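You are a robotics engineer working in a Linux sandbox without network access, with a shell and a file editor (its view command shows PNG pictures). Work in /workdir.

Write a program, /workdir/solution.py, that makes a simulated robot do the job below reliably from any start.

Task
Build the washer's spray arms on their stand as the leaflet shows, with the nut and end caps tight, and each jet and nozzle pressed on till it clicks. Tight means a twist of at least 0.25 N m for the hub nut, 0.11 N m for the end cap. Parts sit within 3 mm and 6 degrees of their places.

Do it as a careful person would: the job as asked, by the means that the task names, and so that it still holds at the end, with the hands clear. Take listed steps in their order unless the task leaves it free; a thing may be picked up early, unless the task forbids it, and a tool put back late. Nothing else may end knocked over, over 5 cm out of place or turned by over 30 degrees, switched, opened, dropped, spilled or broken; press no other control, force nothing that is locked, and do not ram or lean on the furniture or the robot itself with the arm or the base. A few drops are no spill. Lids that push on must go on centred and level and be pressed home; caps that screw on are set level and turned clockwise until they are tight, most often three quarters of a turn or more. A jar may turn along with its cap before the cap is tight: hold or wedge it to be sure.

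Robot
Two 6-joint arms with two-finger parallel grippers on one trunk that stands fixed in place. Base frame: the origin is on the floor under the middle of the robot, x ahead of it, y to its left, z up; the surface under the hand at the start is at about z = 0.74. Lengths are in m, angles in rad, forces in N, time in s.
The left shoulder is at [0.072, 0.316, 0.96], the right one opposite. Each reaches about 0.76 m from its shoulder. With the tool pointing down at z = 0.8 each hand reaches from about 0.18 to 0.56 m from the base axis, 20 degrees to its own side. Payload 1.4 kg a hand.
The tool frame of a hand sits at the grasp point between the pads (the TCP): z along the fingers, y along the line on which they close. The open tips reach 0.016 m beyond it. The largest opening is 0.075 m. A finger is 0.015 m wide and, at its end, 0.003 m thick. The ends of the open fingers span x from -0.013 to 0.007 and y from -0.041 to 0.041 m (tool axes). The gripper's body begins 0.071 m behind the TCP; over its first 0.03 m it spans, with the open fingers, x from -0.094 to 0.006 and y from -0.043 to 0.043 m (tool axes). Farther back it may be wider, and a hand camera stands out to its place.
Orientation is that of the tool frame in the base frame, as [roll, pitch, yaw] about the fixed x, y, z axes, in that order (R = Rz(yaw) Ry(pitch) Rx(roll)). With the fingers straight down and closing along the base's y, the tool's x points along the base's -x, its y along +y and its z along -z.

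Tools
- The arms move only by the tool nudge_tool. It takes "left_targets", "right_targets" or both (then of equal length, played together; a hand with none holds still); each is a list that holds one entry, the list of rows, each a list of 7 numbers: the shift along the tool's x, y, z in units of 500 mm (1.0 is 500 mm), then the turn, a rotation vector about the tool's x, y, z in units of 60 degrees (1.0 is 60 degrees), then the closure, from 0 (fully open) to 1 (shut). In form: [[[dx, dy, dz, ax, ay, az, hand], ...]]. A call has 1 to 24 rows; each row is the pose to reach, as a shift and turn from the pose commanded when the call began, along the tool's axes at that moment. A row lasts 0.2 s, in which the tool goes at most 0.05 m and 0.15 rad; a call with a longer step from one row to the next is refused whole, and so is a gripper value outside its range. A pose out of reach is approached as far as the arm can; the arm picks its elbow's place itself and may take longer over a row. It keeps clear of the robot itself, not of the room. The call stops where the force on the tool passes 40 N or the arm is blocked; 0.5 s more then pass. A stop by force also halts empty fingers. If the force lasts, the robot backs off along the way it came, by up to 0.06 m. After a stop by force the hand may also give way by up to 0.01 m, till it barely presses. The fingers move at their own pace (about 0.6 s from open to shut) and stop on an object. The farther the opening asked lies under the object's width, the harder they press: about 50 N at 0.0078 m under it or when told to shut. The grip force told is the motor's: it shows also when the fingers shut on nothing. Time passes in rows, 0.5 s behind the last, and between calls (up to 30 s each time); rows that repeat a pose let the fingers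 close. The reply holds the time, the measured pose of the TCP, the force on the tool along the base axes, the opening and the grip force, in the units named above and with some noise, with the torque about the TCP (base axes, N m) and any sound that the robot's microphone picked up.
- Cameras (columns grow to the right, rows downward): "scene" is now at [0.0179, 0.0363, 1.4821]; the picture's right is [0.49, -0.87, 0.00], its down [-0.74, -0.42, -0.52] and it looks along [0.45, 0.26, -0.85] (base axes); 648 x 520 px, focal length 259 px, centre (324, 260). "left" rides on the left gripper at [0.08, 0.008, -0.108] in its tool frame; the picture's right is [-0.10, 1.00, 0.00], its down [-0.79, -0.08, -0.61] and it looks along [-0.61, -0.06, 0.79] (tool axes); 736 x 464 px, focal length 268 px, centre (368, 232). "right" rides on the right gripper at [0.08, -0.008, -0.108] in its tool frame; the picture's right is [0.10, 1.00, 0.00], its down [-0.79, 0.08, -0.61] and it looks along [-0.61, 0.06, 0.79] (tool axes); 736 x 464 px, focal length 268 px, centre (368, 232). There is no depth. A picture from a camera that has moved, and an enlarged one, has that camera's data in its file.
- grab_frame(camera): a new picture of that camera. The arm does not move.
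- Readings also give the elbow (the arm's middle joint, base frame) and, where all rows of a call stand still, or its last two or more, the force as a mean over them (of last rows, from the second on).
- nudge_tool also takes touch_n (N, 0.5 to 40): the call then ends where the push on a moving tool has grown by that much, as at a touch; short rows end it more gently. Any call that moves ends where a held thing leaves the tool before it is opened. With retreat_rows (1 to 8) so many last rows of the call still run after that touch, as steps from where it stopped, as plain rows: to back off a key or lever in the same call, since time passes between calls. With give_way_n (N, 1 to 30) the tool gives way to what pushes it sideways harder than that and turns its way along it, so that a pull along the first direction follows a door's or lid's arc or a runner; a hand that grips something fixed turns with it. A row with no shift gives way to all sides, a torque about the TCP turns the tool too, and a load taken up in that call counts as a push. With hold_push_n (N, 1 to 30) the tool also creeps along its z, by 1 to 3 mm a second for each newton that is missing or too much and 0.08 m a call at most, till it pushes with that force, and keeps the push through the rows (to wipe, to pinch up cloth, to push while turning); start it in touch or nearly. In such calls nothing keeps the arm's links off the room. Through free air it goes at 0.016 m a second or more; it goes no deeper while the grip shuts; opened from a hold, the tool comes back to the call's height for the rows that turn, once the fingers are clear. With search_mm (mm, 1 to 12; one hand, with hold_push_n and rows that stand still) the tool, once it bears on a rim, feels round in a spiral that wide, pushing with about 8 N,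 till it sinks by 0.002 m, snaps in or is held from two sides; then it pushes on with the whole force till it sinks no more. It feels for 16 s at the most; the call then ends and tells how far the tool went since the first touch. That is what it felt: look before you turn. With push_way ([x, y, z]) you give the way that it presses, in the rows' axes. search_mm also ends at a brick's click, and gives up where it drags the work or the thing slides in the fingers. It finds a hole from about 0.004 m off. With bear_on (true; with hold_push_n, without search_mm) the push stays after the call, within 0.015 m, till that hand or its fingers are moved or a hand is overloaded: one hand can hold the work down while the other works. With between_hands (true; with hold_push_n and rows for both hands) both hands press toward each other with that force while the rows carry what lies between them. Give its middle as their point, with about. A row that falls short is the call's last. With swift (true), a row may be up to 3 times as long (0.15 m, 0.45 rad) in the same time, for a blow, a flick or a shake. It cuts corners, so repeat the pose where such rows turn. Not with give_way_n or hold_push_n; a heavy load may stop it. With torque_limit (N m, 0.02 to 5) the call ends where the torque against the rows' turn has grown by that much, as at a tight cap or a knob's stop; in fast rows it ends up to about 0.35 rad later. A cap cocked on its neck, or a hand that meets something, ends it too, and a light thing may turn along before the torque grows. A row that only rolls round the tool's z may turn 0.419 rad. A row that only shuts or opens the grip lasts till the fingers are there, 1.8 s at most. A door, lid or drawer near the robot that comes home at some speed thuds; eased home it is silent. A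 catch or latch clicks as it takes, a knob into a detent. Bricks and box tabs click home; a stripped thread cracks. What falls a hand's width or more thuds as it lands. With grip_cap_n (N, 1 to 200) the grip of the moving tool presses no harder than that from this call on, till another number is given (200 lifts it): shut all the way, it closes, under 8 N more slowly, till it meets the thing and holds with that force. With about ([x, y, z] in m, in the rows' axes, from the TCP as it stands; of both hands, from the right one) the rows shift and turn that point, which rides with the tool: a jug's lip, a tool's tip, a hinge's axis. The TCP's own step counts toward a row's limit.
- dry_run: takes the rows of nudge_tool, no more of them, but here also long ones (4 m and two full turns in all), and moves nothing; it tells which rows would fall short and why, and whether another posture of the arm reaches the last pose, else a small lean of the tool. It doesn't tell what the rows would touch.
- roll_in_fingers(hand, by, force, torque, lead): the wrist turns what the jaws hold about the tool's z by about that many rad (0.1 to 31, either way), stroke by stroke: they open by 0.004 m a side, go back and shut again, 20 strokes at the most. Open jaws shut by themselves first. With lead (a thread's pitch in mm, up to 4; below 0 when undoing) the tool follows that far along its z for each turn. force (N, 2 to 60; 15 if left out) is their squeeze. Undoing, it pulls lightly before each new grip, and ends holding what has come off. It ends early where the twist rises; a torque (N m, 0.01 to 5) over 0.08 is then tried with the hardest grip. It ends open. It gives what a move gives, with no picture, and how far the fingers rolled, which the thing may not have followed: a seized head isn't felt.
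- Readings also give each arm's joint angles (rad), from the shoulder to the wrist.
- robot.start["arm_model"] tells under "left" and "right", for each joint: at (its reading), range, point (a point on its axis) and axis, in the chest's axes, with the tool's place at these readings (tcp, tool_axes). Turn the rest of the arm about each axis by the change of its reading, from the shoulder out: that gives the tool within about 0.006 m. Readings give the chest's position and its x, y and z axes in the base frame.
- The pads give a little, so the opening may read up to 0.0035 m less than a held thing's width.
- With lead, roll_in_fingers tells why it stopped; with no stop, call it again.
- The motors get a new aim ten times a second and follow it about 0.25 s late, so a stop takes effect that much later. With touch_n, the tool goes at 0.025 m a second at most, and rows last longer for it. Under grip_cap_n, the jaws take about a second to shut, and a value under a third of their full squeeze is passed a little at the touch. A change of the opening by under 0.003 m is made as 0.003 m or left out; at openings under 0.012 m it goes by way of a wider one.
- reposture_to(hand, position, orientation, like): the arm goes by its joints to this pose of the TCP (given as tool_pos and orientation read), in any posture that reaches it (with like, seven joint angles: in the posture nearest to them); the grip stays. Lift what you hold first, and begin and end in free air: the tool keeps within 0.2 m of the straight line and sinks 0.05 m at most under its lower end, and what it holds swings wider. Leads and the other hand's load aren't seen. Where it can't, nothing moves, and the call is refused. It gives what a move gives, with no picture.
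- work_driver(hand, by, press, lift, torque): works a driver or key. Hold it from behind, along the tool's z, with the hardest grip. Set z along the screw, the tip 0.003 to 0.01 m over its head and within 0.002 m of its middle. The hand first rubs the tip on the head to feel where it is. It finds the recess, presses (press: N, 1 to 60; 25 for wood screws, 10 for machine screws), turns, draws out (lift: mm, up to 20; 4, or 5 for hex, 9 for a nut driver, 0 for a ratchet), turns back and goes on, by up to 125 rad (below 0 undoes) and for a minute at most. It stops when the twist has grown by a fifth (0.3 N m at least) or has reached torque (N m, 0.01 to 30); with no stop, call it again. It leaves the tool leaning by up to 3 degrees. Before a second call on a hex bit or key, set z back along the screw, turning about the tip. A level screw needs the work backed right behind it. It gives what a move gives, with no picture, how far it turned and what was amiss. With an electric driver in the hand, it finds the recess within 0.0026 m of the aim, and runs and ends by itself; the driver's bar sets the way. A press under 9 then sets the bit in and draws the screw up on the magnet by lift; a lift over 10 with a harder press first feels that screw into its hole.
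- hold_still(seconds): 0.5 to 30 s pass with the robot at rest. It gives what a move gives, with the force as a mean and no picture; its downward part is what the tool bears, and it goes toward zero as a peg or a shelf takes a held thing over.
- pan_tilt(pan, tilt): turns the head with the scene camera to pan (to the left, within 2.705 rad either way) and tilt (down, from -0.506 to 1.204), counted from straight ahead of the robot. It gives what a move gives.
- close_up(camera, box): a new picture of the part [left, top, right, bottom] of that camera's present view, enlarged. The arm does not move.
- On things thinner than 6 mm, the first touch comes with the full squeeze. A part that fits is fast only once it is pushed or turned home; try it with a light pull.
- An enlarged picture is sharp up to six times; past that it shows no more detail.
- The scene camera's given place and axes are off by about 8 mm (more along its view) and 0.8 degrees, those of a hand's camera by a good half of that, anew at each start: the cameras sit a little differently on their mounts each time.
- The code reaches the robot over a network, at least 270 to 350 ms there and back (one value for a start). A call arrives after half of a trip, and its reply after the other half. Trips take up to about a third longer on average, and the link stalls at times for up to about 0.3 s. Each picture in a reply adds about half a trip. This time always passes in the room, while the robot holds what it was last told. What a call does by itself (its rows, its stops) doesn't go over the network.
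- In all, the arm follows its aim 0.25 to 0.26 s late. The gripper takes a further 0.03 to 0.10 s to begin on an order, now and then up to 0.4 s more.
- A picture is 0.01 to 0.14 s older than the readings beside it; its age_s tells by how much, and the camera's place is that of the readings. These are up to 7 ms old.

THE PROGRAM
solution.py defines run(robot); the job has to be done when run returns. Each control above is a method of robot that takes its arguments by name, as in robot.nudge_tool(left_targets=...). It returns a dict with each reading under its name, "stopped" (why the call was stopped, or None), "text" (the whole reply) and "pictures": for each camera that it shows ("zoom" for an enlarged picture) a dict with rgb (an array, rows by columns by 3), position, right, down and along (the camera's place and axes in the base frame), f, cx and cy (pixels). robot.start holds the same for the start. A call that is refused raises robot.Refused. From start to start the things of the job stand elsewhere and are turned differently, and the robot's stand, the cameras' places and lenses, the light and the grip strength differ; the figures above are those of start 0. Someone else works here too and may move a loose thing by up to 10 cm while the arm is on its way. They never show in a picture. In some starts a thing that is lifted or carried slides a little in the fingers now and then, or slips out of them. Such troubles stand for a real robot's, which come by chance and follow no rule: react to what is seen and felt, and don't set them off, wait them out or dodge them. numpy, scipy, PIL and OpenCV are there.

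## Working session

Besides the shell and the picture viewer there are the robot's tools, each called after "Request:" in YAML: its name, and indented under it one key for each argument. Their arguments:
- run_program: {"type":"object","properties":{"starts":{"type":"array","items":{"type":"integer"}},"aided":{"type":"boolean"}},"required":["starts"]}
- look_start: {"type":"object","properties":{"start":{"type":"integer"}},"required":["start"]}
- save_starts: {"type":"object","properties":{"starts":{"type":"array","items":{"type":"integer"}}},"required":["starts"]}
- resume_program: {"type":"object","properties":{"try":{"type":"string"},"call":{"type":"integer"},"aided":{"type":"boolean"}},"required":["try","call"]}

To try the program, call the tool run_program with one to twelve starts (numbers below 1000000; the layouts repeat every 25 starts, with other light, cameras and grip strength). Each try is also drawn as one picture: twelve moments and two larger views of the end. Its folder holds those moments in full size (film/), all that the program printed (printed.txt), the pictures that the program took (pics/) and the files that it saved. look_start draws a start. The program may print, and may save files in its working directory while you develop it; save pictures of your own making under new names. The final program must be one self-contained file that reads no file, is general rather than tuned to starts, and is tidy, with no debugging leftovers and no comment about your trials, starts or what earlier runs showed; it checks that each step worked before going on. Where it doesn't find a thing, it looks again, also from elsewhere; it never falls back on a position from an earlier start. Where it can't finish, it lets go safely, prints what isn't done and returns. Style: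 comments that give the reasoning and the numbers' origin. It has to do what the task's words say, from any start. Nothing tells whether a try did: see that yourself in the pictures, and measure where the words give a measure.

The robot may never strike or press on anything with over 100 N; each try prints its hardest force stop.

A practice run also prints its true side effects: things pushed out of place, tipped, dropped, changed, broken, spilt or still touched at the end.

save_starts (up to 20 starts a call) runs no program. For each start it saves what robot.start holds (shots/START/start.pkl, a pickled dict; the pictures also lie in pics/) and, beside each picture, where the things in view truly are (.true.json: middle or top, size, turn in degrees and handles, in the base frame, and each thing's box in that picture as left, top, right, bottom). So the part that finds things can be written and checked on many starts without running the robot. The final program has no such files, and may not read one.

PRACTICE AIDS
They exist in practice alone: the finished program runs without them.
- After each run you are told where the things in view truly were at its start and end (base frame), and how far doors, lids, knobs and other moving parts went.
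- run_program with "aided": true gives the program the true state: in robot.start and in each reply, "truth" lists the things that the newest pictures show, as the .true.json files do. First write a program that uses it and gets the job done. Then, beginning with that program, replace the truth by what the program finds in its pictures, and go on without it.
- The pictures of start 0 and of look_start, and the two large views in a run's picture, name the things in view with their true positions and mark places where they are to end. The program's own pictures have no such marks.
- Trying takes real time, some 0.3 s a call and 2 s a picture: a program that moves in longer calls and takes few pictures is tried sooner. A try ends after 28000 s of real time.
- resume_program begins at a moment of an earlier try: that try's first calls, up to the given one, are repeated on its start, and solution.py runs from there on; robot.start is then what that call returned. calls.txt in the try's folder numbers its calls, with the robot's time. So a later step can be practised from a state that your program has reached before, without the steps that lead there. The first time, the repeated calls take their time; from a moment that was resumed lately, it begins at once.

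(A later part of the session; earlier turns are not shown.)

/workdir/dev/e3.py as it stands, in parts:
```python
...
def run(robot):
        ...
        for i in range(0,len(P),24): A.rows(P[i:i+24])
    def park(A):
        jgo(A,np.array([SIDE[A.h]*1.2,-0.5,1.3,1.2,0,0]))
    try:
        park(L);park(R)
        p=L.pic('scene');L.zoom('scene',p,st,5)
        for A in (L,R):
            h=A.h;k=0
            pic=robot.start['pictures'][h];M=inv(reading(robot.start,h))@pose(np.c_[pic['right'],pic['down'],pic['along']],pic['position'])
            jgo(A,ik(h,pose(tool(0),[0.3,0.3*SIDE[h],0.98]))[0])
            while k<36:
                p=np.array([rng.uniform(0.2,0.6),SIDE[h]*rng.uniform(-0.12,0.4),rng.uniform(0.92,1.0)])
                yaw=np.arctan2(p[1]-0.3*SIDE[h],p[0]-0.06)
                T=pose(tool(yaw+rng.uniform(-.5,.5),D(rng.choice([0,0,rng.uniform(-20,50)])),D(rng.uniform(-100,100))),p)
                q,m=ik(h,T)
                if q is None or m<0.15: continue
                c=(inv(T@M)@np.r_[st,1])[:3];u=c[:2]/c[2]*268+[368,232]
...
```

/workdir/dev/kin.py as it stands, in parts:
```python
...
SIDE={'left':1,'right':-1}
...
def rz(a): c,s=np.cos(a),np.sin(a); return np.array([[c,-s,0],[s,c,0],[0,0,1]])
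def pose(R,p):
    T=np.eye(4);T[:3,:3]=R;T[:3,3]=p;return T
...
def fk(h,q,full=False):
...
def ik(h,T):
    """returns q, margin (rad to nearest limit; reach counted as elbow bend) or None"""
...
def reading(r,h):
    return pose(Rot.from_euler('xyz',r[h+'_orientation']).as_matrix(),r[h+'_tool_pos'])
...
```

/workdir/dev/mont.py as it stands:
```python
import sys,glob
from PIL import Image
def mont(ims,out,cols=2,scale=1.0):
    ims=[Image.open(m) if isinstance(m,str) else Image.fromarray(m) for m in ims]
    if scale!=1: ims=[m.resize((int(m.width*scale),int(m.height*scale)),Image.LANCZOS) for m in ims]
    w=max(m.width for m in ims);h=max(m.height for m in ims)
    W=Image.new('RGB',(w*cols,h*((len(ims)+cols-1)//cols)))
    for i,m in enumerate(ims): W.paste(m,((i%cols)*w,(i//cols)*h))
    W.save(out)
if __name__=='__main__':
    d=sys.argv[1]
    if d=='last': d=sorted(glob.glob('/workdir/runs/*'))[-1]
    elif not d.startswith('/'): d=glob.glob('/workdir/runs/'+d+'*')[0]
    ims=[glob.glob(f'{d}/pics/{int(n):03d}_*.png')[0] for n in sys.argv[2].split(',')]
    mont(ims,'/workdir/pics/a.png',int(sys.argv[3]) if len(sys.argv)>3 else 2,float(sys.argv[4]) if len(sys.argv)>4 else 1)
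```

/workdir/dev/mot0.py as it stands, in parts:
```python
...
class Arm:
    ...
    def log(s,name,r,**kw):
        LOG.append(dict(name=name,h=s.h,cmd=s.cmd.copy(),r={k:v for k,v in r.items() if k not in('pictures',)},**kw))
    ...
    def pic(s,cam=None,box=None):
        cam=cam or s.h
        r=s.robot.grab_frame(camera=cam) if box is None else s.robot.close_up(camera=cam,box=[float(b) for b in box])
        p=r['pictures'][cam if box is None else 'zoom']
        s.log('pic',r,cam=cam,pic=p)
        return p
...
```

Request:
run_program:
  starts: [1,8]
  aided: true

```text
start 1: the program ran to its end; ended at 339 s after 191 calls; force stops 0; side effects: none; picture: runs/005_start1/film.png
truly, at the start (base frame, m): arm stand middle [0.458, 0.048, 0.802], turned 108.0 degrees; bearing ring middle [0.542, 0.449, 0.752], turned -14.0 degrees; wash arm middle [0.545, 0.29, 0.772], turned 0.0 degrees; arm spacer middle [0.718, -0.311, 0.757], turned 24.0 degrees; rinse arm middle [0.545, -0.17, 0.768], turned 0.0 degrees; thrust washer middle [0.505, -0.3, 0.76], turned -90.0 degrees; hub nut middle [0.38, -0.277, 0.758], turned 39.0 degrees; end cap middle [0.41, 0.42, 0.757], turned -90.0 degrees; end cap middle [0.46, 0.4, 0.757], turned -141.0 degrees; wash jet middle [0.333, 0.431, 0.749], turned 56.0 degrees; wash jet middle [0.47, 0.355, 0.757], turned -90.0 degrees; wash jet middle [0.674, 0.444, 0.757], turned -60.0 degrees; rinse nozzle middle [0.458, -0.324, 0.757], turned -103.0 degrees; rinse nozzle middle [0.507, -0.097, 0.749], turned 66.0 degrees; rinse nozzle middle [0.51, -0.238, 0.757], turned -84.0 degrees; rinse nozzle middle [0.673, -0.251, 0.757], turned -102.0 degrees
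truly, at the end (base frame, m): arm stand middle [0.458, 0.048, 0.802], turned 108.0 degrees; bearing ring middle [0.542, 0.449, 0.752], turned -14.0 degrees; wash arm middle [0.545, 0.29, 0.772], turned 0.0 degrees; arm spacer middle [0.718, -0.311, 0.757], turned 24.0 degrees; rinse arm middle [0.545, -0.17, 0.768], turned 0.0 degrees; thrust washer middle [0.505, -0.3, 0.76], turned -90.0 degrees; hub nut middle [0.38, -0.277, 0.758], turned 39.0 degrees; end cap middle [0.41, 0.42, 0.757], turned -90.0 degrees; end cap middle [0.46, 0.4, 0.757], turned -141.0 degrees; wash jet middle [0.333, 0.431, 0.749], turned 56.0 degrees; wash jet middle [0.47, 0.355, 0.757], turned -90.0 degrees; wash jet middle [0.53, 0.355, 0.757], turned -90.0 degrees; wash jet middle [0.674, 0.444, 0.757], turned -60.0 degrees; rinse nozzle middle [0.458, -0.324, 0.757], turned -103.0 degrees; rinse nozzle middle [0.507, -0.097, 0.749], turned 66.0 degrees; rinse nozzle middle [0.51, -0.238, 0.757], turned -84.0 degrees

start 8: the program ran to its end; ended at 348 s after 191 calls; force stops 0; side effects: none; picture: runs/005_start8/film.png
truly, at the start (base frame, m): arm stand middle [0.513, -0.08, 0.802], turned -150.0 degrees; bearing ring middle [0.662, 0.191, 0.752], turned 64.0 degrees; wash arm middle [0.55, 0.117, 0.772], turned 177.0 degrees; arm spacer middle [0.708, -0.39, 0.757], turned -94.0 degrees; rinse arm middle [0.545, -0.332, 0.768], turned 0.0 degrees; thrust washer middle [0.506, -0.462, 0.76], turned -90.0 degrees; hub nut middle [0.383, -0.472, 0.758], turned -12.0 degrees; end cap middle [0.41, 0.27, 0.757], turned -90.0 degrees; end cap middle [0.475, 0.27, 0.757], turned -90.0 degrees; wash jet middle [0.358, 0.256, 0.752], turned 31.0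 degrees; wash jet middle [0.47, 0.205, 0.757], turned -90.0 degrees; wash jet middle [0.53, 0.205, 0.757], turned -90.0 degrees; wash jet middle [0.732, 0.287, 0.752], turned -21.0 degrees; rinse nozzle middle [0.363, -0.323, 0.749], turned -52.0 degrees; rinse nozzle middle [0.486, -0.378, 0.757], turned -87.0 degrees; rinse nozzle middle [0.551, -0.418, 0.757], turned -14.0 degrees
truly, at the end (base frame, m): arm stand middle [0.513, -0.08, 0.802], turned -150.0 degrees; bearing ring middle [0.662, 0.191, 0.752], turned 64.0 degrees; wash arm middle [0.55, 0.117, 0.772], turned 177.0 degrees; arm spacer middle [0.708, -0.39, 0.757], turned -94.0 degrees; rinse arm middle [0.545, -0.332, 0.768], turned 0.0 degrees; thrust washer middle [0.506, -0.462, 0.76], turned -90.0 degrees; hub nut middle [0.383, -0.472, 0.758], turned -12.0 degrees; end cap middle [0.41, 0.27, 0.757], turned -90.0 degrees; end cap middle [0.475, 0.27, 0.757], turned -90.0 degrees; wash jet middle [0.358, 0.256, 0.752], turned 31.0 degrees; wash jet middle [0.47, 0.205, 0.757], turned -90.0 degrees; wash jet middle [0.53, 0.205, 0.757], turned -90.0 degrees; wash jet middle [0.732, 0.287, 0.752], turned -21.0 degrees; rinse nozzle middle [0.363, -0.323, 0.749], turned -52.0 degrees; rinse nozzle middle [0.486, -0.378, 0.757], turned -87.0 degrees; rinse nozzle middle [0.551, -0.418, 0.757], turned -14.0 degrees
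```

```bash
cd /workdir; d=$(ls -d runs/* | tail -2|head -1); python dev/mont.py /workdir/$d $(ls $d/pics/*.png | xargs -n1 basename | cut -c1-3 | sed -n '4,9p' | paste -sd,) 3 0.8
```

```text
(no output)
```

View /workdir/pics/a.png

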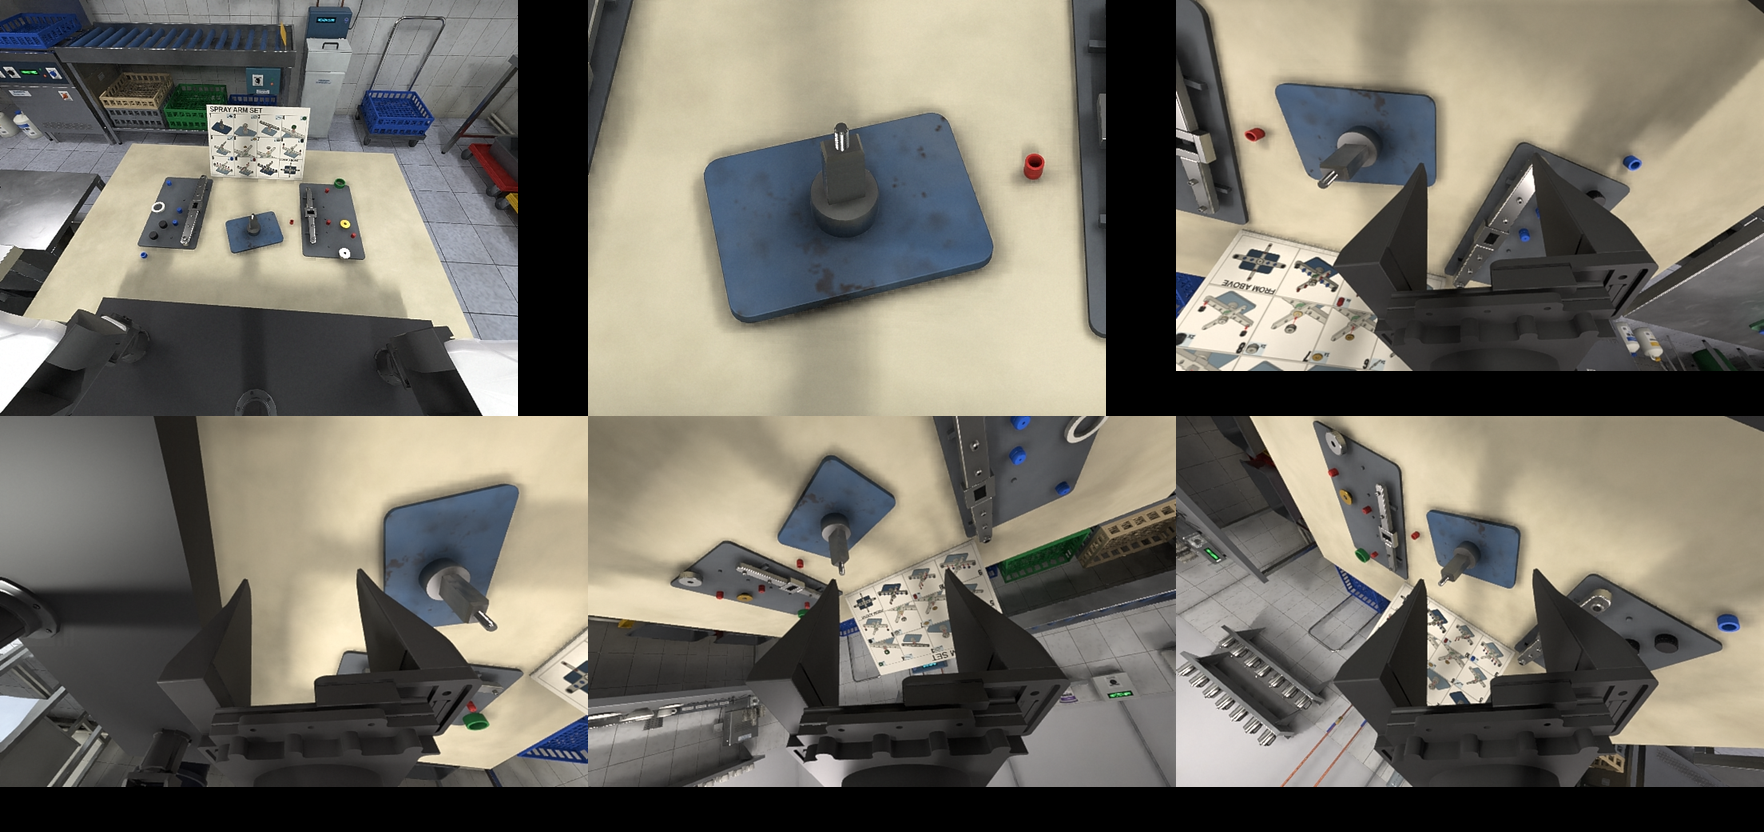

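```bash
cd /workdir/dev; cat > vis0.py <<'E'
import cv2
from scipy.spatial import ConvexHull
from kin import *
def inv(T):
    return pose(T[:3,:3].T,-T[:3,:3].T@T[:3,3])
def apply(T,X): return np.asarray(X)@T[:3,:3].T+T[:3,3]
def rotvec(R): return Rot.from_matrix(R).as_rotvec()
def rotm(v): return Rot.from_rotvec(v).as_matrix()
def unit(v): return v/np.linalg.norm(v,axis=-1,keepdims=True)
def pic_pose(p):
    return pose(Rot.from_matrix(np.c_[p['right'],p['down'],p['along']]).as_matrix(),p['position'])
class View:
    def __init__(s,pic,T=None):
        s.rgb=np.asarray(pic['rgb']);s.f=pic['f'];s.c=np.array([pic['cx'],pic['cy']])-0.5
        s.T=pic_pose(pic) if T is None else T
        s.img=cv2.GaussianBlur(s.rgb.astype(np.float32),(0,0),0.7)
        s.size=np.array(s.rgb.shape[1::-1]);s.blocked=None
    def project(s,X):
        c=apply(inv(s.T),X)
        return c[...,:2]/np.maximum(c[...,2:],1e-3)*s.f+s.c
    def ray(s,uv):
        uv=(np.asarray(uv,float)-s.c)/s.f
        return np.concatenate([uv,np.ones_like(uv[...,:1])],-1)@s.T[:3,:3].T
    def on_level(s,uv,z):
        d=s.ray(uv);return s.T[:3,3]+d*((z-s.T[2,3])/d[...,2:])
    def sample(s,uv,img=None):
        img=s.img if img is None else img
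        m=uv.astype(np.float32).reshape(-1,uv.shape[-2],2)
        return cv2.remap(img,m[...,0],m[...,1],cv2.INTER_LINEAR,borderMode=cv2.BORDER_REPLICATE).reshape(uv.shape[:-1]+img.shape[2:])
class Solid:
    def __init__(s,V,crease=0.6,tag=''):
        V=np.asarray(V,float);H=ConvexHull(V);N=H.equations;s.V=V[H.vertices];s.tag=tag
        s.planes=np.unique(N.round(6),axis=0)
        f=np.repeat(np.arange(len(N)),3);k=np.tile(np.arange(3),len(N));g=H.neighbors.ravel()
        cos=np.sum(N[f,:3]*N[g,:3],1);keep=(f<g)&(cos<1-1e-6)
        f,k,g=f[keep],k[keep],g[keep]
        s.a=V[H.simplices[f,(k+1)%3]];s.b=V[H.simplices[f,(k+2)%3]];s.n1=N[f,:3];s.n2=N[g,:3];s.crease=cos[keep]<np.cos(crease)
    def edges(s,C):
        f1=np.sum((C-s.a)*s.n1,1)>0;f2=np.sum((C-s.a)*s.n2,1)>0
        k=(f1!=f2)|(f1&f2&s.crease)
        return s.a[k],s.b[k],(s.n1+s.n2)[k],(f1!=f2)[k]
    def hides(s,X,C,gap=2e-4):
        d0=X@s.planes[:,:3].T+s.planes[:,3]+gap;d1=s.planes[:,:3]@C+s.planes[:,3]+gap
        t=d0/np.where(np.abs(d0-d1)<1e-12,1e-12,d0-d1)
        enter=np.where(d0>0,np.where(d1>0,2,t),0).max(1);leave=np.where((d1>0)&(d0<=0),t,1).min(1)
        return enter<leave
class Rim:
    """edge of a hole in a face with this normal"""
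    def __init__(s,P,normal,tag='hole'):
        s.a=np.asarray(P,float);s.b=np.roll(s.a,-1,0);s.n=np.array(normal,float);s.tag=tag
    def edges(s,C):
        k=unit(C-s.a)@s.n>0.15
        return s.a[k],s.b[k],(s.a.mean(0)-(s.a+s.b)/2)[k],np.zeros(k.sum(),bool)
    def hides(s,X,C): return np.zeros(len(X),bool)
def circle(r,z,x=0.,n=40):
    a=np.arange(n)*2*np.pi/n;return np.c_[x+r*np.cos(a),r*np.sin(a),np.full(n,z)]
def lathe(profile,x=0.,n=40,**kw): return Solid(np.vstack([circle(r,z,x,n) for r,z in profile]),**kw)
def rect(a,b,z,r=0.,n=6):
    t=np.linspace(0,np.pi/2,n if r else 1);P=[]
    for k,(sx,sy) in enumerate(((1,1),(-1,1),(-1,-1),(1,-1))):
        P.append(np.c_[sx*(a-r)+r*np.cos(t+k*np.pi/2),sy*(b-r)+r*np.sin(t+k*np.pi/2),np.full(len(t),z)])
    return np.vstack(P)
def outline(model,T,view,count=300,hiders=()):
    """points on the model's visible edges: model-frame point, pixel, outward pixel normal, is-silhouette, piece number"""
    C=apply(inv(T),view.T[:3,3])
    E=[p.edges(C) for p in model]
    piece=np.concatenate([np.full(len(e[0]),i) for i,e in enumerate(E)])
    a,b,n,sil=(np.concatenate([e[i] for e in E]) for i in range(4))
    length=np.r_[0,np.cumsum(np.linalg.norm(np.cross(b-a,unit(a-C)),axis=1)/np.linalg.norm(a-C,axis=1))]
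    at=(np.arange(count)+0.5)/count*length[-1];k=np.searchsorted(length,at)-1
    X=a[k]+(b-a)[k]*((at-length[k])/np.diff(length)[k])[:,None]
    W=apply(T,X);uv=view.project(W)
    t=unit(view.project(apply(T,X+1e-4*unit(b-a)[k]))-uv+1e-12);nrm=np.c_[t[:,1],-t[:,0]]
    nrm*=np.where(np.sum(nrm*(view.project(apply(T,X+1e-4*unit(n[k]+1e-12)))-uv),1)<0,-1,1)[:,None]
    ok=np.all((uv>3)&(uv<view.size-4),1)&((W-view.T[:3,3])@view.T[:3,2]>0.02)
    for i,p in enumerate(model):
        m=ok&(piece[k]!=i);ok[m]=~p.hides(X[m],C)
    for other,To in hiders:
        Xo=apply(inv(To),W);Co=apply(inv(To),view.T[:3,3])
        for p in other: ok[ok]=~p.hides(Xo[ok],Co)
    if view.blocked is not None: ok[ok]=~view.blocked(uv[ok])
    return X[ok],uv[ok],nrm[ok],sil[k][ok],piece[k][ok]
def find_edges(view,uv,nrm,reach,img=None,signed=None):
    """offset along nrm of the best edge within reach pixels, and its strength"""
    step=max(0.5,reach/16);d=np.arange(-reach-2*step,reach+2.01*step,step)
    tang=np.c_[-nrm[:,1],nrm[:,0]];base=uv[:,None]+d[:,None]*nrm[:,None]
    prof=sum(view.sample(base+k*max(1,step)*tang[:,None],img) for k in(-1,0,1))/3
    if prof.ndim==2: prof=prof[...,None]
    g=(prof[:,:-2]-prof[:,2:])/2/min(step,1.5)
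    mag=np.linalg.norm(g,axis=2)
    if signed is not None: mag=np.where(signed[:,None],np.maximum(g[...,0],0),mag)
    d=d[1:-1];mid=mag[:,1:-1];peak=(mid>=mag[:,:-2])&(mid>mag[:,2:])
    score=np.where(peak,np.sqrt(mid)*np.exp(-0.7*(d[1:-1]/reach)**2),0);k=score.argmax(1);i=np.arange(len(k))
    l,m,r=mag[i,k],mag[i,k+1],mag[i,k+2]
    return d[k+1]+step*np.clip(0.5*(l-r)/np.minimum(l-2*m+r,-1e-6),-0.5,0.5),np.where(peak[i,k],m,0)
def pix_jac(view,W,origin,nrm):
    c=apply(inv(view.T),W);g=np.c_[nrm,-np.sum(nrm*c[:,:2],1)/c[:,2]]*view.f/c[:,2:]
    g=g@view.T[:3,:3].T
    return np.c_[g,np.cross(W-origin,g)]
def moved(T,x): return pose(rotm(x[3:])@T[:3,:3],T[:3,3]+x[:3])
def diff(T,T0): return np.r_[T[:3,3]-T0[:3,3],rotvec(T[:3,:3]@T0[:3,:3].T)]
def fit(views,model,T,sigma,reaches,T0=None,count=300,hiders=(),feature=None,floor=2.,only=None,log=None):
    T0=T if T0 is None else T0
    P=np.diag(1/np.square(sigma)) if np.ndim(sigma)==1 else sigma
    imgs=[None if feature is None else feature(v.img) for v in views]
    for reach in reaches:
        obs=[]
        for v,img in zip(views,imgs):
            X,uv,nrm,sil,piece=outline(model,T,v,count,hiders)
            if only is not None: k=only(sil,piece);X,uv,nrm,sil,piece=X[k],uv[k],nrm[k],sil[k],piece[k]
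            if len(X)<5: continue
            px=max(2.,reach*v.f/np.linalg.norm(T[:3,3]-v.T[:3,3]))
            d,m=find_edges(v,uv,nrm,px,img,None if feature is None else sil)
            obs.append((v,X,uv+d[:,None]*nrm,nrm,np.clip(m/floor-0.5,0,1),px,piece))
        if not obs: return T,0.,P
        for it in range(4):
            H=P.copy();b=-P@diff(T,T0);good=[]
            for v,X,at,nrm,w,px,piece in obs:
                W=apply(T,X);r=np.sum((at-v.project(W))*nrm,1);J=pix_jac(v,W,T[:3,3],nrm)
                scale=max(0.5,px*(0.6,0.4,0.25,0.18)[it])
                ww=w/(1+(r/scale)**2)**2/scale**2*min(1,40/len(r))
                H+=J.T@(J*ww[:,None]);b+=J.T@(r*ww);good.append((np.abs(r)<max(1.,0.3*px))&(w>0.3))
            T=moved(T,np.linalg.solve(H,b))
    if log is not None: log[:]=obs
    return T,np.concatenate(good).mean(),H
def draw(view,items,count=600,scale=1):
    im=cv2.resize(view.rgb,None,fx=scale,fy=scale,interpolation=cv2.INTER_CUBIC)
    for model,T in items:
        for u in outline(model,T,view,count,[it for it in items if it[0] is not model])[1]:
            im[int(round((u[1]+.5)*scale-.5)),int(round((u[0]+.5)*scale-.5))]=(255,0,255)
    return im
E
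cat > t1.py <<'E'
import pickle,sys
from vis0 import *
from mont import mont
np.set_printoptions(precision=4,suppress=True,linewidth=160)
L=pickle.load(open('../runs/003_start0/log.pkl','rb'))
pics=[l for l in L if l['name']=='pic']
def stand(p):
    hp,rc,rb,hb,a,b,h1,ch,h2,rs=p
    return [Solid(np.vstack([rect(.1,.07,z,rc) for z in(0,hp)])),lathe([(rb,hp),(rb,hb)]),
      Solid(np.vstack([rect(a,b,hb),rect(a,b,h1-ch),rect(a-ch,b-ch,h1)])),lathe([(rs,h1),(rs,h2-.0015),(rs-.0015,h2)],n=20)]
p=[.012,.012,.025,.036,.015,.01,.1,.002,.123,.005]
M=stand(p);T=pose(rz(np.radians(-66)),[.564,.246,.74])
out=[]
for k in (0,2,8,10):
    v=View(pics[k]['pic'])
    blue=lambda im:(im[...,2]-im[...,0])
    T1,q,H=fit([v],M[:1],T,[.02]*3+[.06]*3,[.03,.02,.012,.006,.003,.002],feature=blue,only=lambda s,p:s)
    print(diff(T1,T),q)
    out.append(draw(v,[(M,T1)]));out.append(draw(View(pics[k+1]['pic']),[(M,T1)]))
mont(out[:6],'../pics/a.png')
E
python t1.py
```

```text
[-0.0012 -0.0014  0.0037  0.013   0.0042 -0.0082] 0.8978723404255319
[-0.0014  0.0015  0.0025  0.0119  0.0012 -0.0043] 0.8405797101449275
[-0.0004 -0.002   0.0018  0.0149 -0.0011 -0.0028] 0.8428571428571429
[-0.0036 -0.0038  0.0037  0.011   0.0153 -0.0158] 0.6881188118811881
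```

View /workdir/pics/a.png

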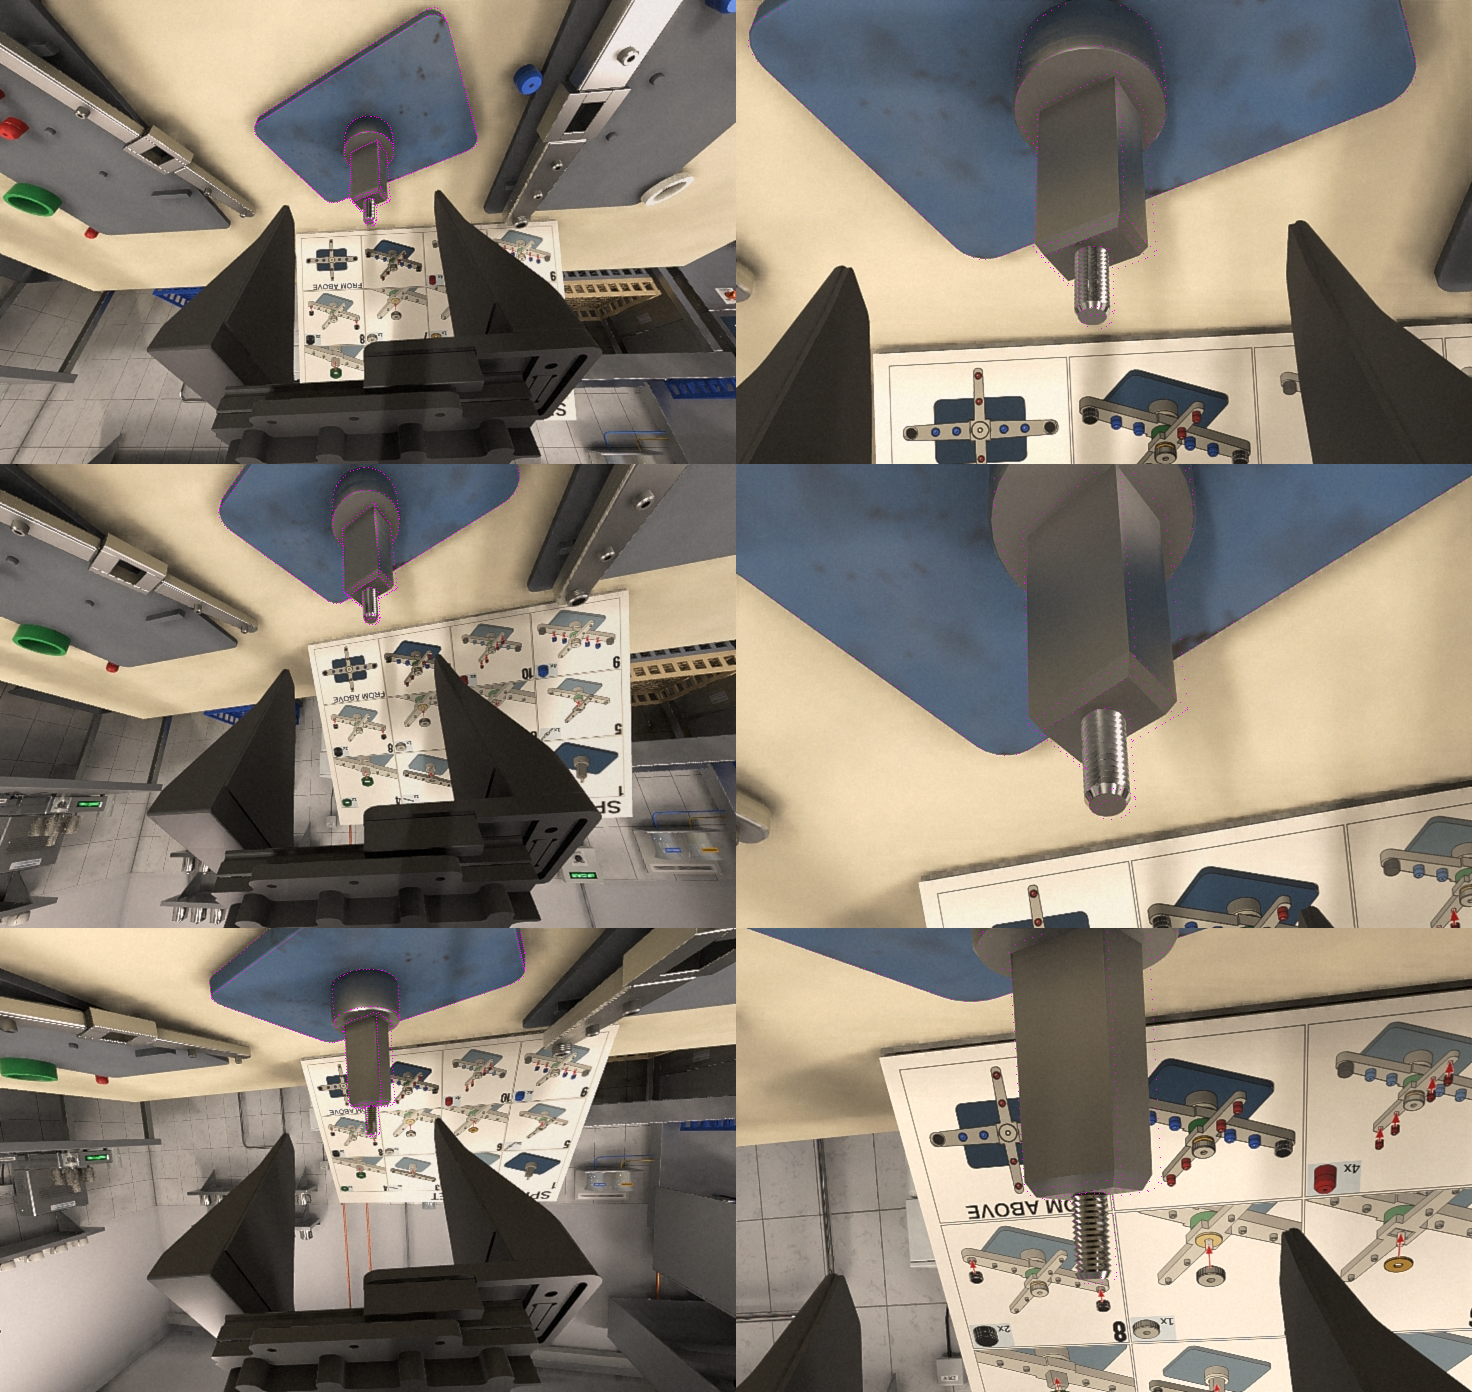

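```bash
cd /workdir/dev; cat > shape.py <<'E'
from vis0 import *
from scipy.spatial import cKDTree
def fit_shape(groups,build,p,psig,sigma,reaches,count=300,verbose=True,hide=None,feature=None):
    """groups: list of [views,T]; refines p and each T"""
    p=np.array(p,float);p0=p.copy();free=[i for i in range(len(p)) if psig[i]>0]
    for reach in reaches:
        M=build(p);Ms=[]
        for i in free:
            q=p.copy();q[i]+=1e-4;Ms.append(build(q))
        H=np.diag(1/np.array(psig)[free]**2);b=-H@(p-p0)[free];back=[];rs=[]
        for g in groups:
            views,T=g[:2];T0=g[2] if len(g)>2 else T
            log=[];T,qual,_=fit(views,M,T,sigma,[reach],T0=T0,count=count,log=log,feature=feature);g[1]=T
            A=[];R=[];Wt=[]
            for v,X,at,nrm,w,px,piece in log:
                W=apply(T,X);uv=v.project(W);r=np.sum((at-uv)*nrm,1);J=pix_jac(v,W,T[:3,3],nrm);Js=[]
                def off(m):
                    _,u2,n2,_,pc=outline(m,T,v,1500)
                    k=cKDTree(np.c_[u2,pc*100,n2*3]).query(np.c_[uv,piece*100,nrm*3])[1]
                    return np.sum((u2[k]-uv)*n2[k],1)
                o0=off(M);lim=3*v.f/np.linalg.norm(T[:3,3]-v.T[:3,3])
                for m in Ms:
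                    j=(off(m)-o0)/1e-4;Js.append(np.where(np.abs(j)<lim,j,0))
                sc=max(.5,.25*px);A.append(np.c_[J,np.array(Js).T]);R.append(r);Wt.append(w/(1+(r/sc)**2)**2/sc**2*min(1,40/len(r)));rs.append(np.median(np.abs(r)))
            if not A: continue
            A=np.vstack(A);R=np.concatenate(R);Wt=np.concatenate(Wt);HH=A.T@(A*Wt[:,None]);bb=A.T@(R*Wt)
            P=np.diag(1/np.square(sigma));HH[:6,:6]+=P;bb[:6]-=P@diff(T,T0)
            K=np.linalg.solve(HH[:6,:6],np.c_[HH[:6,6:],bb[:6]])
            H+=HH[6:,6:]-HH[6:,:6]@K[:,:-1];b+=bb[6:]-HH[6:,:6]@K[:,-1];back.append((g,K))
        dp=np.linalg.solve(H,b);p[free]+=dp
        for g,K in back: g[1]=moved(g[1],K[:,-1]-K[:,:-1]@dp)
        if verbose: print((p*1000).round(2),'med',np.median(rs).round(3),flush=True)
    print('sd',(np.sqrt(np.diag(np.linalg.inv(H)))*1000).round(2))
    return p
E
cat > t2.py <<'E'
import pickle,sys
from shape import *
from mont import mont
np.set_printoptions(precision=4,suppress=True,linewidth=160)
L=pickle.load(open('../runs/003_start0/log.pkl','rb'))
pics=[l for l in L if l['name']=='pic']
def stand(p):
    hp,rc,rb,hb,a,b,h1,ch,h2,rs,bev,chz=p
    return [Solid(np.vstack([rect(.1,.07,z,rc) for z in(0,hp-bev)]+[rect(.1-bev,.07-bev,hp,rc-bev)]),crease=2),lathe([(rb,hp),(rb,hb)]),
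      Solid(np.vstack([rect(a,b,hb),rect(a,b,h1-chz),rect(a-ch,b-ch,h1)]),crease=1.2),lathe([(rs,h1),(rs,h2-.0015),(rs-.0015,h2)],n=20,crease=2)]
p=[.012,.012,.022,.036,.014,.009,.1,.002,.123,.0048,.001,.003]
M=stand(p);T=pose(rz(np.radians(-66)),[.564,.246,.74])
G=[]
blue=lambda im:(im[...,2]-im[...,0])
for k in range(0,10,2):
    v=View(pics[k]['pic'])
    T1,q,H=fit([v],M[:1],T,[.02]*3+[.06]*3,[.03,.02,.012,.006,.003,.002],feature=blue,only=lambda s,p:s)
    G.append([[v,View(pics[k+1]['pic'])],T1])
p=fit_shape(G,stand,p,[.003]*12,[.02]*3+[.06]*3,[.003,.002,.002,.0015,.001,.001,.001])
mont([draw(g[0][1],[(stand(p),g[1])],2000) for g in G[1:]],'../pics/a.png')
E
python t2.py
```

```text
[ 12.27  12.97  22.03  36.09  14.06   8.95  99.53   2.41 122.11   4.77   1.08   3.25] med 0.514
[ 12.16  13.76  22.03  36.16  14.07   8.96  99.37   2.45 121.67   4.79   0.87   3.57] med 0.324
[ 12.15  14.12  22.04  36.21  14.08   8.97  99.3    2.47 121.47   4.82   0.75   3.74] med 0.279
[ 12.08  14.41  22.06  36.23  14.08   8.99  99.18   2.5  121.29   4.84   0.77   3.89] med 0.222
[ 12.07  14.59  22.07  36.21  14.08   9.    99.12   2.54 121.14   4.87   0.81   3.94] med 0.185
[ 12.    14.73  22.06  36.13  14.08   9.    98.96   2.55 120.93   4.89   0.89   3.98] med 0.206
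[ 11.89  14.79  22.07  36.1   14.07   9.    98.85   2.58 120.75   4.9    0.92   4.04] med 0.191
sd [0.29 0.38 0.1  0.22 0.04 0.05 0.24 0.15 0.26 0.05 0.39 0.26]
```

View /workdir/pics/a.png

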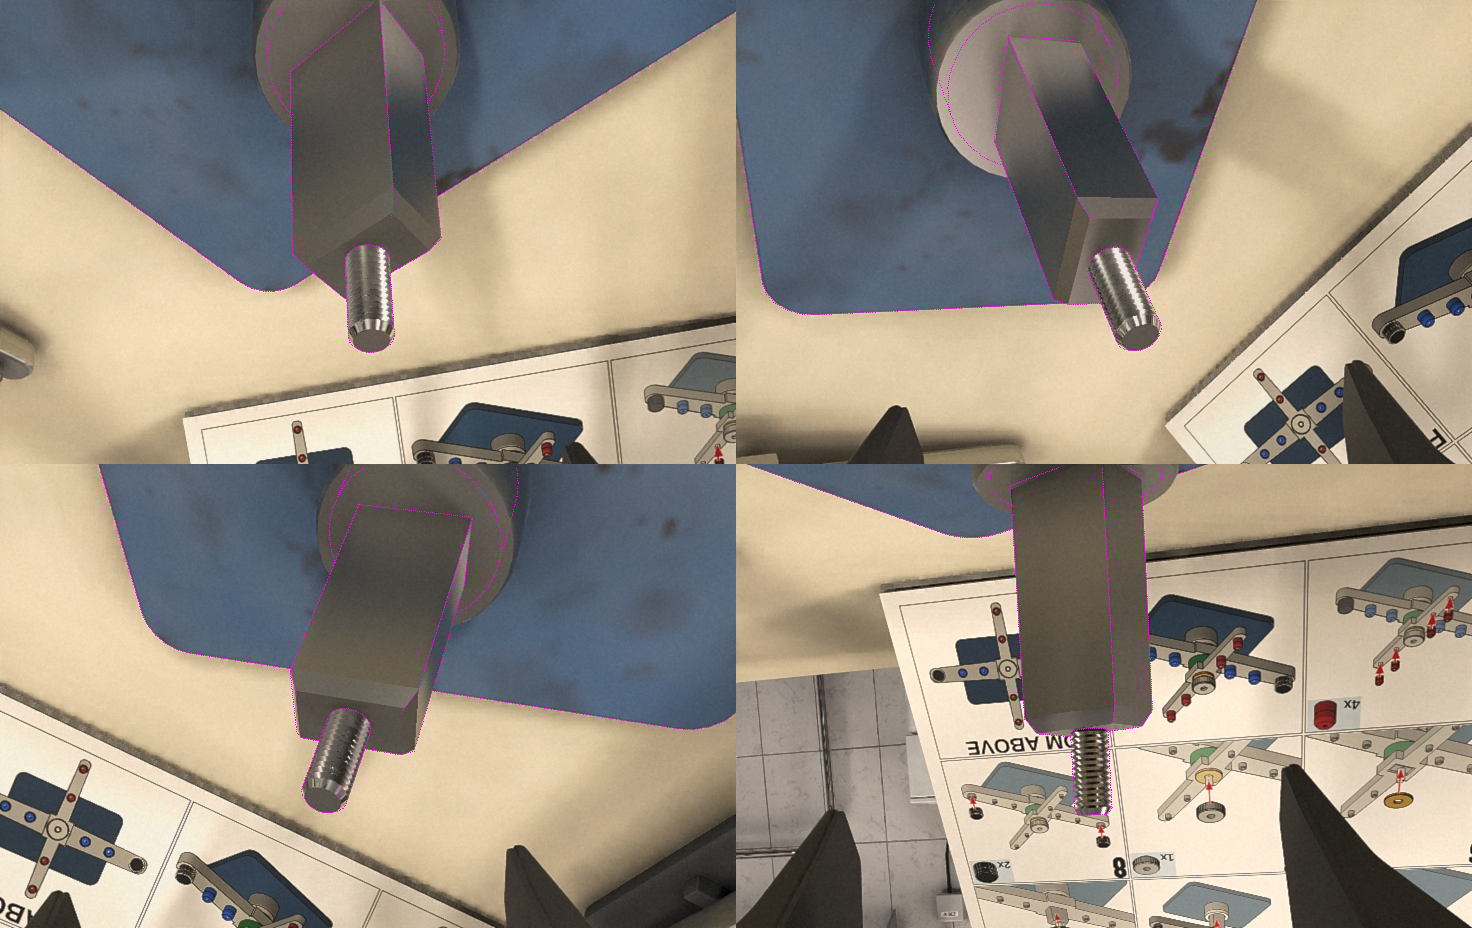

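```bash
cd /workdir/dev; cat > t3.py <<'E'
import pickle,sys
from shape import *
from mont import mont
np.set_printoptions(precision=4,suppress=True,linewidth=160)
def stand(p):
    hp,rc,rb,hb,a,b,h1,ch,h2,rs,bev,chz,sc,sz=p
    return [Solid(np.vstack([rect(.1,.07,z,rc) for z in(0,hp-bev)]+[rect(.1-bev,.07-bev,hp,rc-bev)]),crease=2),lathe([(rb,hp),(rb,hb)]),
      Solid(np.vstack([rect(a,b,hb),rect(a,b,h1-chz),rect(a-ch,b-ch,h1)]),crease=1.2),lathe([(rs,h1),(rs,h2-sz),(rs-sc,h2)],n=20,crease=2)]
p=[.014,.015,.025,.038,.014,.009,.101,.0025,.123,.0048,.001,.004,.0015,.003]
M=stand(p);G=[]
blue=lambda im:(im[...,2]-im[...,0])
L=pickle.load(open('../runs/003_start0/log.pkl','rb'))
pics=[l for l in L if l['name']=='pic'];T=pose(rz(np.radians(-66)),[.564,.246,.74])
for k in range(0,10,2):
    v=View(pics[k]['pic'])
    T1,q,H=fit([v],M[:1],T,[.02]*3+[.06]*3,[.03,.02,.012,.006,.003,.002],feature=blue,only=lambda s,p:s)
    G.append([[v,View(pics[k+1]['pic'])],T1])
L=pickle.load(open('../runs/005_start1/log.pkl','rb'))
pics=[l for l in L if l['name']=='pic' and l['cam']!='scene'];T=pose(rz(np.radians(108)),[.458,.048,.74])
for l in pics[::6]:
    v=View(l['pic'])
    T1,q,H=fit([v],M[:1],T,[.02]*3+[.06]*3,[.03,.02,.012,.006,.003,.002],feature=blue,only=lambda s,p:s)
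    if q>.7:G.append([[v],T1])
print(len(G))
s=[.003]*14;s[8]=0
p=fit_shape(G,stand,p,s,[.02]*3+[.06]*3,[.003,.002,.002,.0015,.001,.001,.001,.001])
mont([draw(g[0][1],[(stand(p),g[1])],2000) for g in G[1:5]],'../pics/a.png')
E
python t3.py
```

```text
16
[ 13.66  15.21  25.15  37.87  13.99   9.02 100.69   2.7  123.     4.8    1.05   4.14   1.81   2.86] med 0.247
[ 13.31  15.24  25.23  37.88  14.03   9.03 100.54   2.77 123.     4.81   0.86   4.28   2.02   2.79] med 0.222
[ 12.64  15.18  25.26  37.67  14.04   9.03 100.16   2.71 123.     4.81   0.51   4.27   2.43   3.11] med 0.23
[ 12.33  15.26  25.27  37.64  14.04   9.02 100.04   2.62 123.     4.85   0.31   4.37   2.57   3.15] med 0.183
[ 11.96  15.1   25.27  37.46  14.04   9.02  99.8    2.55 123.     4.87   0.09   4.4    2.77   3.33] med 0.173
[ 11.73  15.05  25.27  37.34  14.04   9.02  99.67   2.49 123.     4.88  -0.02   4.51   2.86   3.31] med 0.166
[ 11.44  15.08  25.26  37.1   14.04   9.01  99.47   2.5  123.     4.88  -0.07   4.57   3.08   3.53] med 0.155
[ 11.32  15.02  25.27  37.04  14.05   9.02  99.4    2.48 123.     4.88  -0.17   4.55   3.1    3.59] med 0.145
sd [0.15 0.3  0.05 0.16 0.04 0.04 0.22 0.13 0.05 0.15 0.3  0.29 0.36]
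```

```bash
cd /workdir/dev; cat > models.py <<'E'
from vis0 import *
PLATE=Solid(np.vstack([rect(.1,.07,z,.015) for z in(.002,.013)]+[rect(.099,.069,.014,.014)]),crease=2)
STAND=[PLATE,lathe([(.0252,.014),(.0252,.038)]),
  Solid(np.vstack([rect(.014,.009,.038),rect(.014,.009,.097),rect(.0115,.0065,.101)]),crease=1.2),lathe([(.0049,.101),(.0049,.120),(.0034,.123)],n=20,crease=2)]
blue=lambda im:(im[...,2]-im[...,0])
E
cat > t4.py <<'E'
import pickle,sys
from models import *
from mont import mont
np.set_printoptions(precision=2,suppress=True,linewidth=160)
out={}
for run,T in (('005_start1',pose(rz(np.radians(108)),[.458,.048,.74])),('005_start8',pose(rz(np.radians(-150)),[.513,-.08,.74]))):
  L=pickle.load(open(f'../runs/{run}/log.pkl','rb'));D=[]
  for l in L:
    if l['name']!='pic':continue
    v=View(l['pic'])
    T1,q,H=fit([v],STAND[:1],T,[.02]*3+[.06]*3,[.03,.02,.012,.006,.003],feature=blue,only=lambda s,p:s)
    T1,q,H=fit([v],STAND,T1,[.02]*3+[.06]*3,[.003,.002,.0015],T0=T)
    d=diff(T1,T)
    if len(D)%5==0: print(l['cam'],d[:3]*1000,np.degrees(d[3:]),round(q,2),np.sqrt(np.diag(np.linalg.inv(H)))*[1e3,1e3,1e3,57,57,57])
    D.append(dict(cam=l['cam'],T=T1,H=H,q=q,camT=v.T,r=l['r'],cmd=l['cmd'],T0=T))
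  out[run]=D
pickle.dump(out,open('cal.pkl','wb'))
E
python t4.py
```

```text
scene [-2.91  1.86 -1.18] [-0.44  0.47 -0.02] 0.92 [1.88 0.51 3.15 0.58 0.69 0.51]
left [12.84 -3.07  5.04] [ 1.23 -3.17 -2.57] 0.97 [0.97 0.43 0.86 0.23 0.35 0.34]
left [13.89 -0.92  2.79] [ 0.91 -2.9  -2.98] 0.98 [0.4  0.24 0.51 0.18 0.27 0.21]
left [-14.37  -2.55  -5.48] [ 1.34 -1.55 -4.51] 0.97 [0.41 0.37 0.58 0.14 0.2  0.19]
left [ -0.31 -29.56   5.19] [ 0.01 -1.14 -4.  ] 0.98 [0.42 0.49 0.6  0.19 0.17 0.18]
left [  5.14 -18.58   2.02] [ 0.33 -2.05 -4.43] 0.95 [0.13 0.17 0.41 0.21 0.19 0.14]
left [ 3.93 -2.18 -0.32] [ 0.26 -1.84 -3.76] 0.91 [0.32 0.21 0.51 0.2  0.28 0.2 ]
left [ -8.42 -24.92  20.33] [-1.83  0.63 -4.15] 0.42 [2.09 0.71 1.36 0.53 0.47 0.79]
left [  6.19 -13.07   6.19] [ 0.92 -1.18 -3.66] 0.89 [1.05 0.64 1.05 0.33 0.37 0.38]
right [ -3.59  -0.88 -22.53] [-1.9   1.51 -0.18] 0.5 [1.03 0.47 1.42 0.41 0.5  0.4 ]
right [  0.43 -16.81 -22.24] [-1.9   3.13 -1.26] 0.96 [0.6  0.27 0.69 0.21 0.27 0.25]
right [ -2.2  -15.96 -12.97] [-2.35  2.57 -0.73] 0.91 [0.42 0.17 0.53 0.19 0.27 0.19]
right [ -1.11 -20.1  -10.21] [-2.47  1.96 -0.16] 0.95 [0.19 0.34 0.55 0.19 0.16 0.18]
right [  3.44 -23.5   -6.23] [-3.01  1.14 -0.34] 0.94 [0.37 0.14 0.49 0.17 0.22 0.18]
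right [ -0.8   -9.06 -10.14] [-1.65  2.23 -0.55] 0.85 [0.15 0.46 0.71 0.19 0.14 0.21]
right [ -3.74 -21.52 -18.91] [-2.71  2.57 -0.66] 0.98 [0.39 0.22 0.65 0.2  0.28 0.22]
right [ -9.94 -22.88  -9.38] [ 1.36  1.43 -1.15] 0.54 [0.74 0.44 1.01 0.37 0.52 0.37]
right [  4.12 -23.91  -9.71] [-2.47  1.68 -0.99] 0.94 [0.54 0.16 0.58 0.17 0.26 0.22]
scene [-7.81 -9.85 -8.06] [-0.75  1.37 -0.66] 0.95 [2.02 0.49 3.04 0.47 0.56 0.43]
left [ -7.29 -37.47   2.86] [-2.46  1.42 -3.37] 0.93 [0.85 0.57 0.86 0.27 0.32 0.31]
left [  1.55 -21.32   5.6 ] [-2.43  0.63 -2.86] 0.97 [0.71 0.48 0.72 0.25 0.3  0.3 ]
left [ -1.06 -13.37   1.43] [-2.31  1.26 -2.49] 0.91 [0.47 0.35 0.69 0.19 0.21 0.27]
left [ -7.63 -25.25  -1.59] [-2.86  2.25 -2.45] 0.98 [0.5  0.52 0.82 0.31 0.32 0.29]
left [  4.83 -13.59   9.86] [-1.45 -0.72 -3.16] 0.95 [0.8  0.5  0.69 0.21 0.25 0.31]
left [-10.01 -26.07  -4.08] [-1.85  2.2  -2.5 ] 0.96 [0.6  0.65 0.87 0.31 0.31 0.3 ]
left [ -7.85 -21.36   2.09] [-1.48  1.6  -3.17] 0.95 [0.38 0.58 0.6  0.24 0.22 0.26]
left [ -2.48 -28.32  -2.5 ] [-1.7   1.91 -3.36] 0.93 [0.93 0.48 0.81 0.25 0.32 0.29]
right [12.35 -3.23 10.76] [ 1.17 -1.1  -3.48] 0.91 [0.34 0.51 0.65 0.34 0.21 0.22]
right [-9.68  4.15  1.05] [ 4.36  0.39 -3.06] 0.95 [1.17 0.24 0.67 0.18 0.25 0.29]
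right [8.06 0.33 0.76] [-0.48  0.33 -0.95] 0.44 [3.19 2.49 1.87 0.46 0.4  0.59]
right [-8.    7.51  4.52] [ 3.55  0.48 -2.71] 0.94 [0.71 0.2  0.57 0.18 0.24 0.21]
right [11.92 -8.68  8.94] [ 0.85 -0.46 -1.98] 0.44 [1.31 0.96 1.5  0.37 0.4  0.5 ]
right [ 9.85  5.89 11.1 ] [ 2.   -2.92 -3.55] 0.98 [0.22 0.13 0.37 0.16 0.21 0.13]
right [-1.39 -3.36  6.63] [ 1.45 -1.01 -3.35] 0.94 [0.37 0.17 0.45 0.12 0.16 0.15]
right [ 0.5   8.71 14.55] [ 4.16 -0.84 -2.69] 0.93 [0.55 0.32 0.41 0.19 0.19 0.2 ]
right [10.58  7.46  8.22] [ 1.54 -2.62 -3.27] 0.96 [0.21 0.13 0.4  0.13 0.19 0.16]
```

```bash
cd /workdir/dev; cat > t5.py <<'E'
import pickle,sys
from models import *
from scipy.optimize import least_squares
np.set_printoptions(precision=2,suppress=True,linewidth=160)
out=pickle.load(open('cal.pkl','rb'))
def grav(h,q):
    T,P,A=fk(h,q,True)
    # point masses: upper arm, forearm, wrist, hand
    pts=[(P[1]+P[2])/2,(P[2]+P[3])/2,P[4],apply(T,[-.04,0,-.10])];m=[1.47,.98,.6,.8];last=[1,2,3,5]
    tau=np.zeros(6)
    for c,mi,l in zip(pts,m,last):
        for j in range(l+1): tau[j]+=A[j]@np.cross(c-P[j],[0,0,-9.81*mi])
    return tau
for run,D in out.items():
  for h in SIDE:
    d=[x for x in D if x['cam']==h and x['q']>.8]
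    Q=[ik(h,reading(x['r'],h))[0] for x in d];G=[grav(h,q) for q in Q]
    E=[np.sign(ik(h,x['cmd'])[0]-q) for x,q in zip(d,Q)]
    M=[inv(reading(x['r'],h))@x['camT'] for x in d];Lc=[np.linalg.cholesky(x['H']).T for x in d]
    T0=d[0]['T0']
    for name,use in (('off',[]),('off+sag',[0]),('off+sag+gsign',[0,1]),('off+sag+dir',[0,2]),('off+sag+gsign+dir',[0,1,2]),('off+sag+sincos',[0,3,4]),('all',[0,1,2,3,4])):
        def res(p,raw=False):
            R=[];S=pose(rz(p[2])@T0[:3,:3],T0[:3,3]+[p[0],p[1],0])
            for x,q,g,e,m,l in zip(d,Q,G,E,M,Lc):
                B=[g,np.tanh(g/.05),e,np.sin(q),np.cos(q)]
                dq=p[9:15]+sum(p[15+6*i:21+6*i]*B[k] for i,k in enumerate(use))
                cam=fk(h,q+dq)@moved(m,p[3:9])
                r=diff(x['camT']@inv(cam)@S,x['T'])
                R.append(r if raw else l@r)
            return np.array(R) if raw else np.r_[np.concatenate(R),p[:2]/.0005,p[2]/.005,p[3:6]/.004,p[6:9]/.008,p[9:]/.05]
        s=least_squares(res,np.zeros(15+6*len(use)),loss='soft_l1');r=res(s.x,True)
        print(run,h,len(d),name,'chi',np.sqrt(np.mean(res(s.x)**2)).round(2),r.std(0)*[1e3,1e3,1e3,57,57,57])
        if name in('off+sag','all'):
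            print('   mount',s.x[3:9]*[1e3,1e3,1e3,57,57,57]);print(np.degrees(s.x[9:]).reshape(-1,6))
E
python t5.py
```

```text
Traceback (most recent call last):
  File "/workdir/dev/t5.py", line 17, in <module>
    Q=[ik(h,reading(x['r'],h))[0] for x in d];G=[grav(h,q) for q in Q]
            ~~~~~~~^^^^^^^^^^
  File "/workdir/dev/kin.py", line 51, in reading
    return pose(Rot.from_euler('xyz',r[h+'_orientation']).as_matrix(),r[h+'_tool_pos'])
                                     ~^^^^^^^^^^^^^^^^^^
KeyError: 'left_orientation'
```

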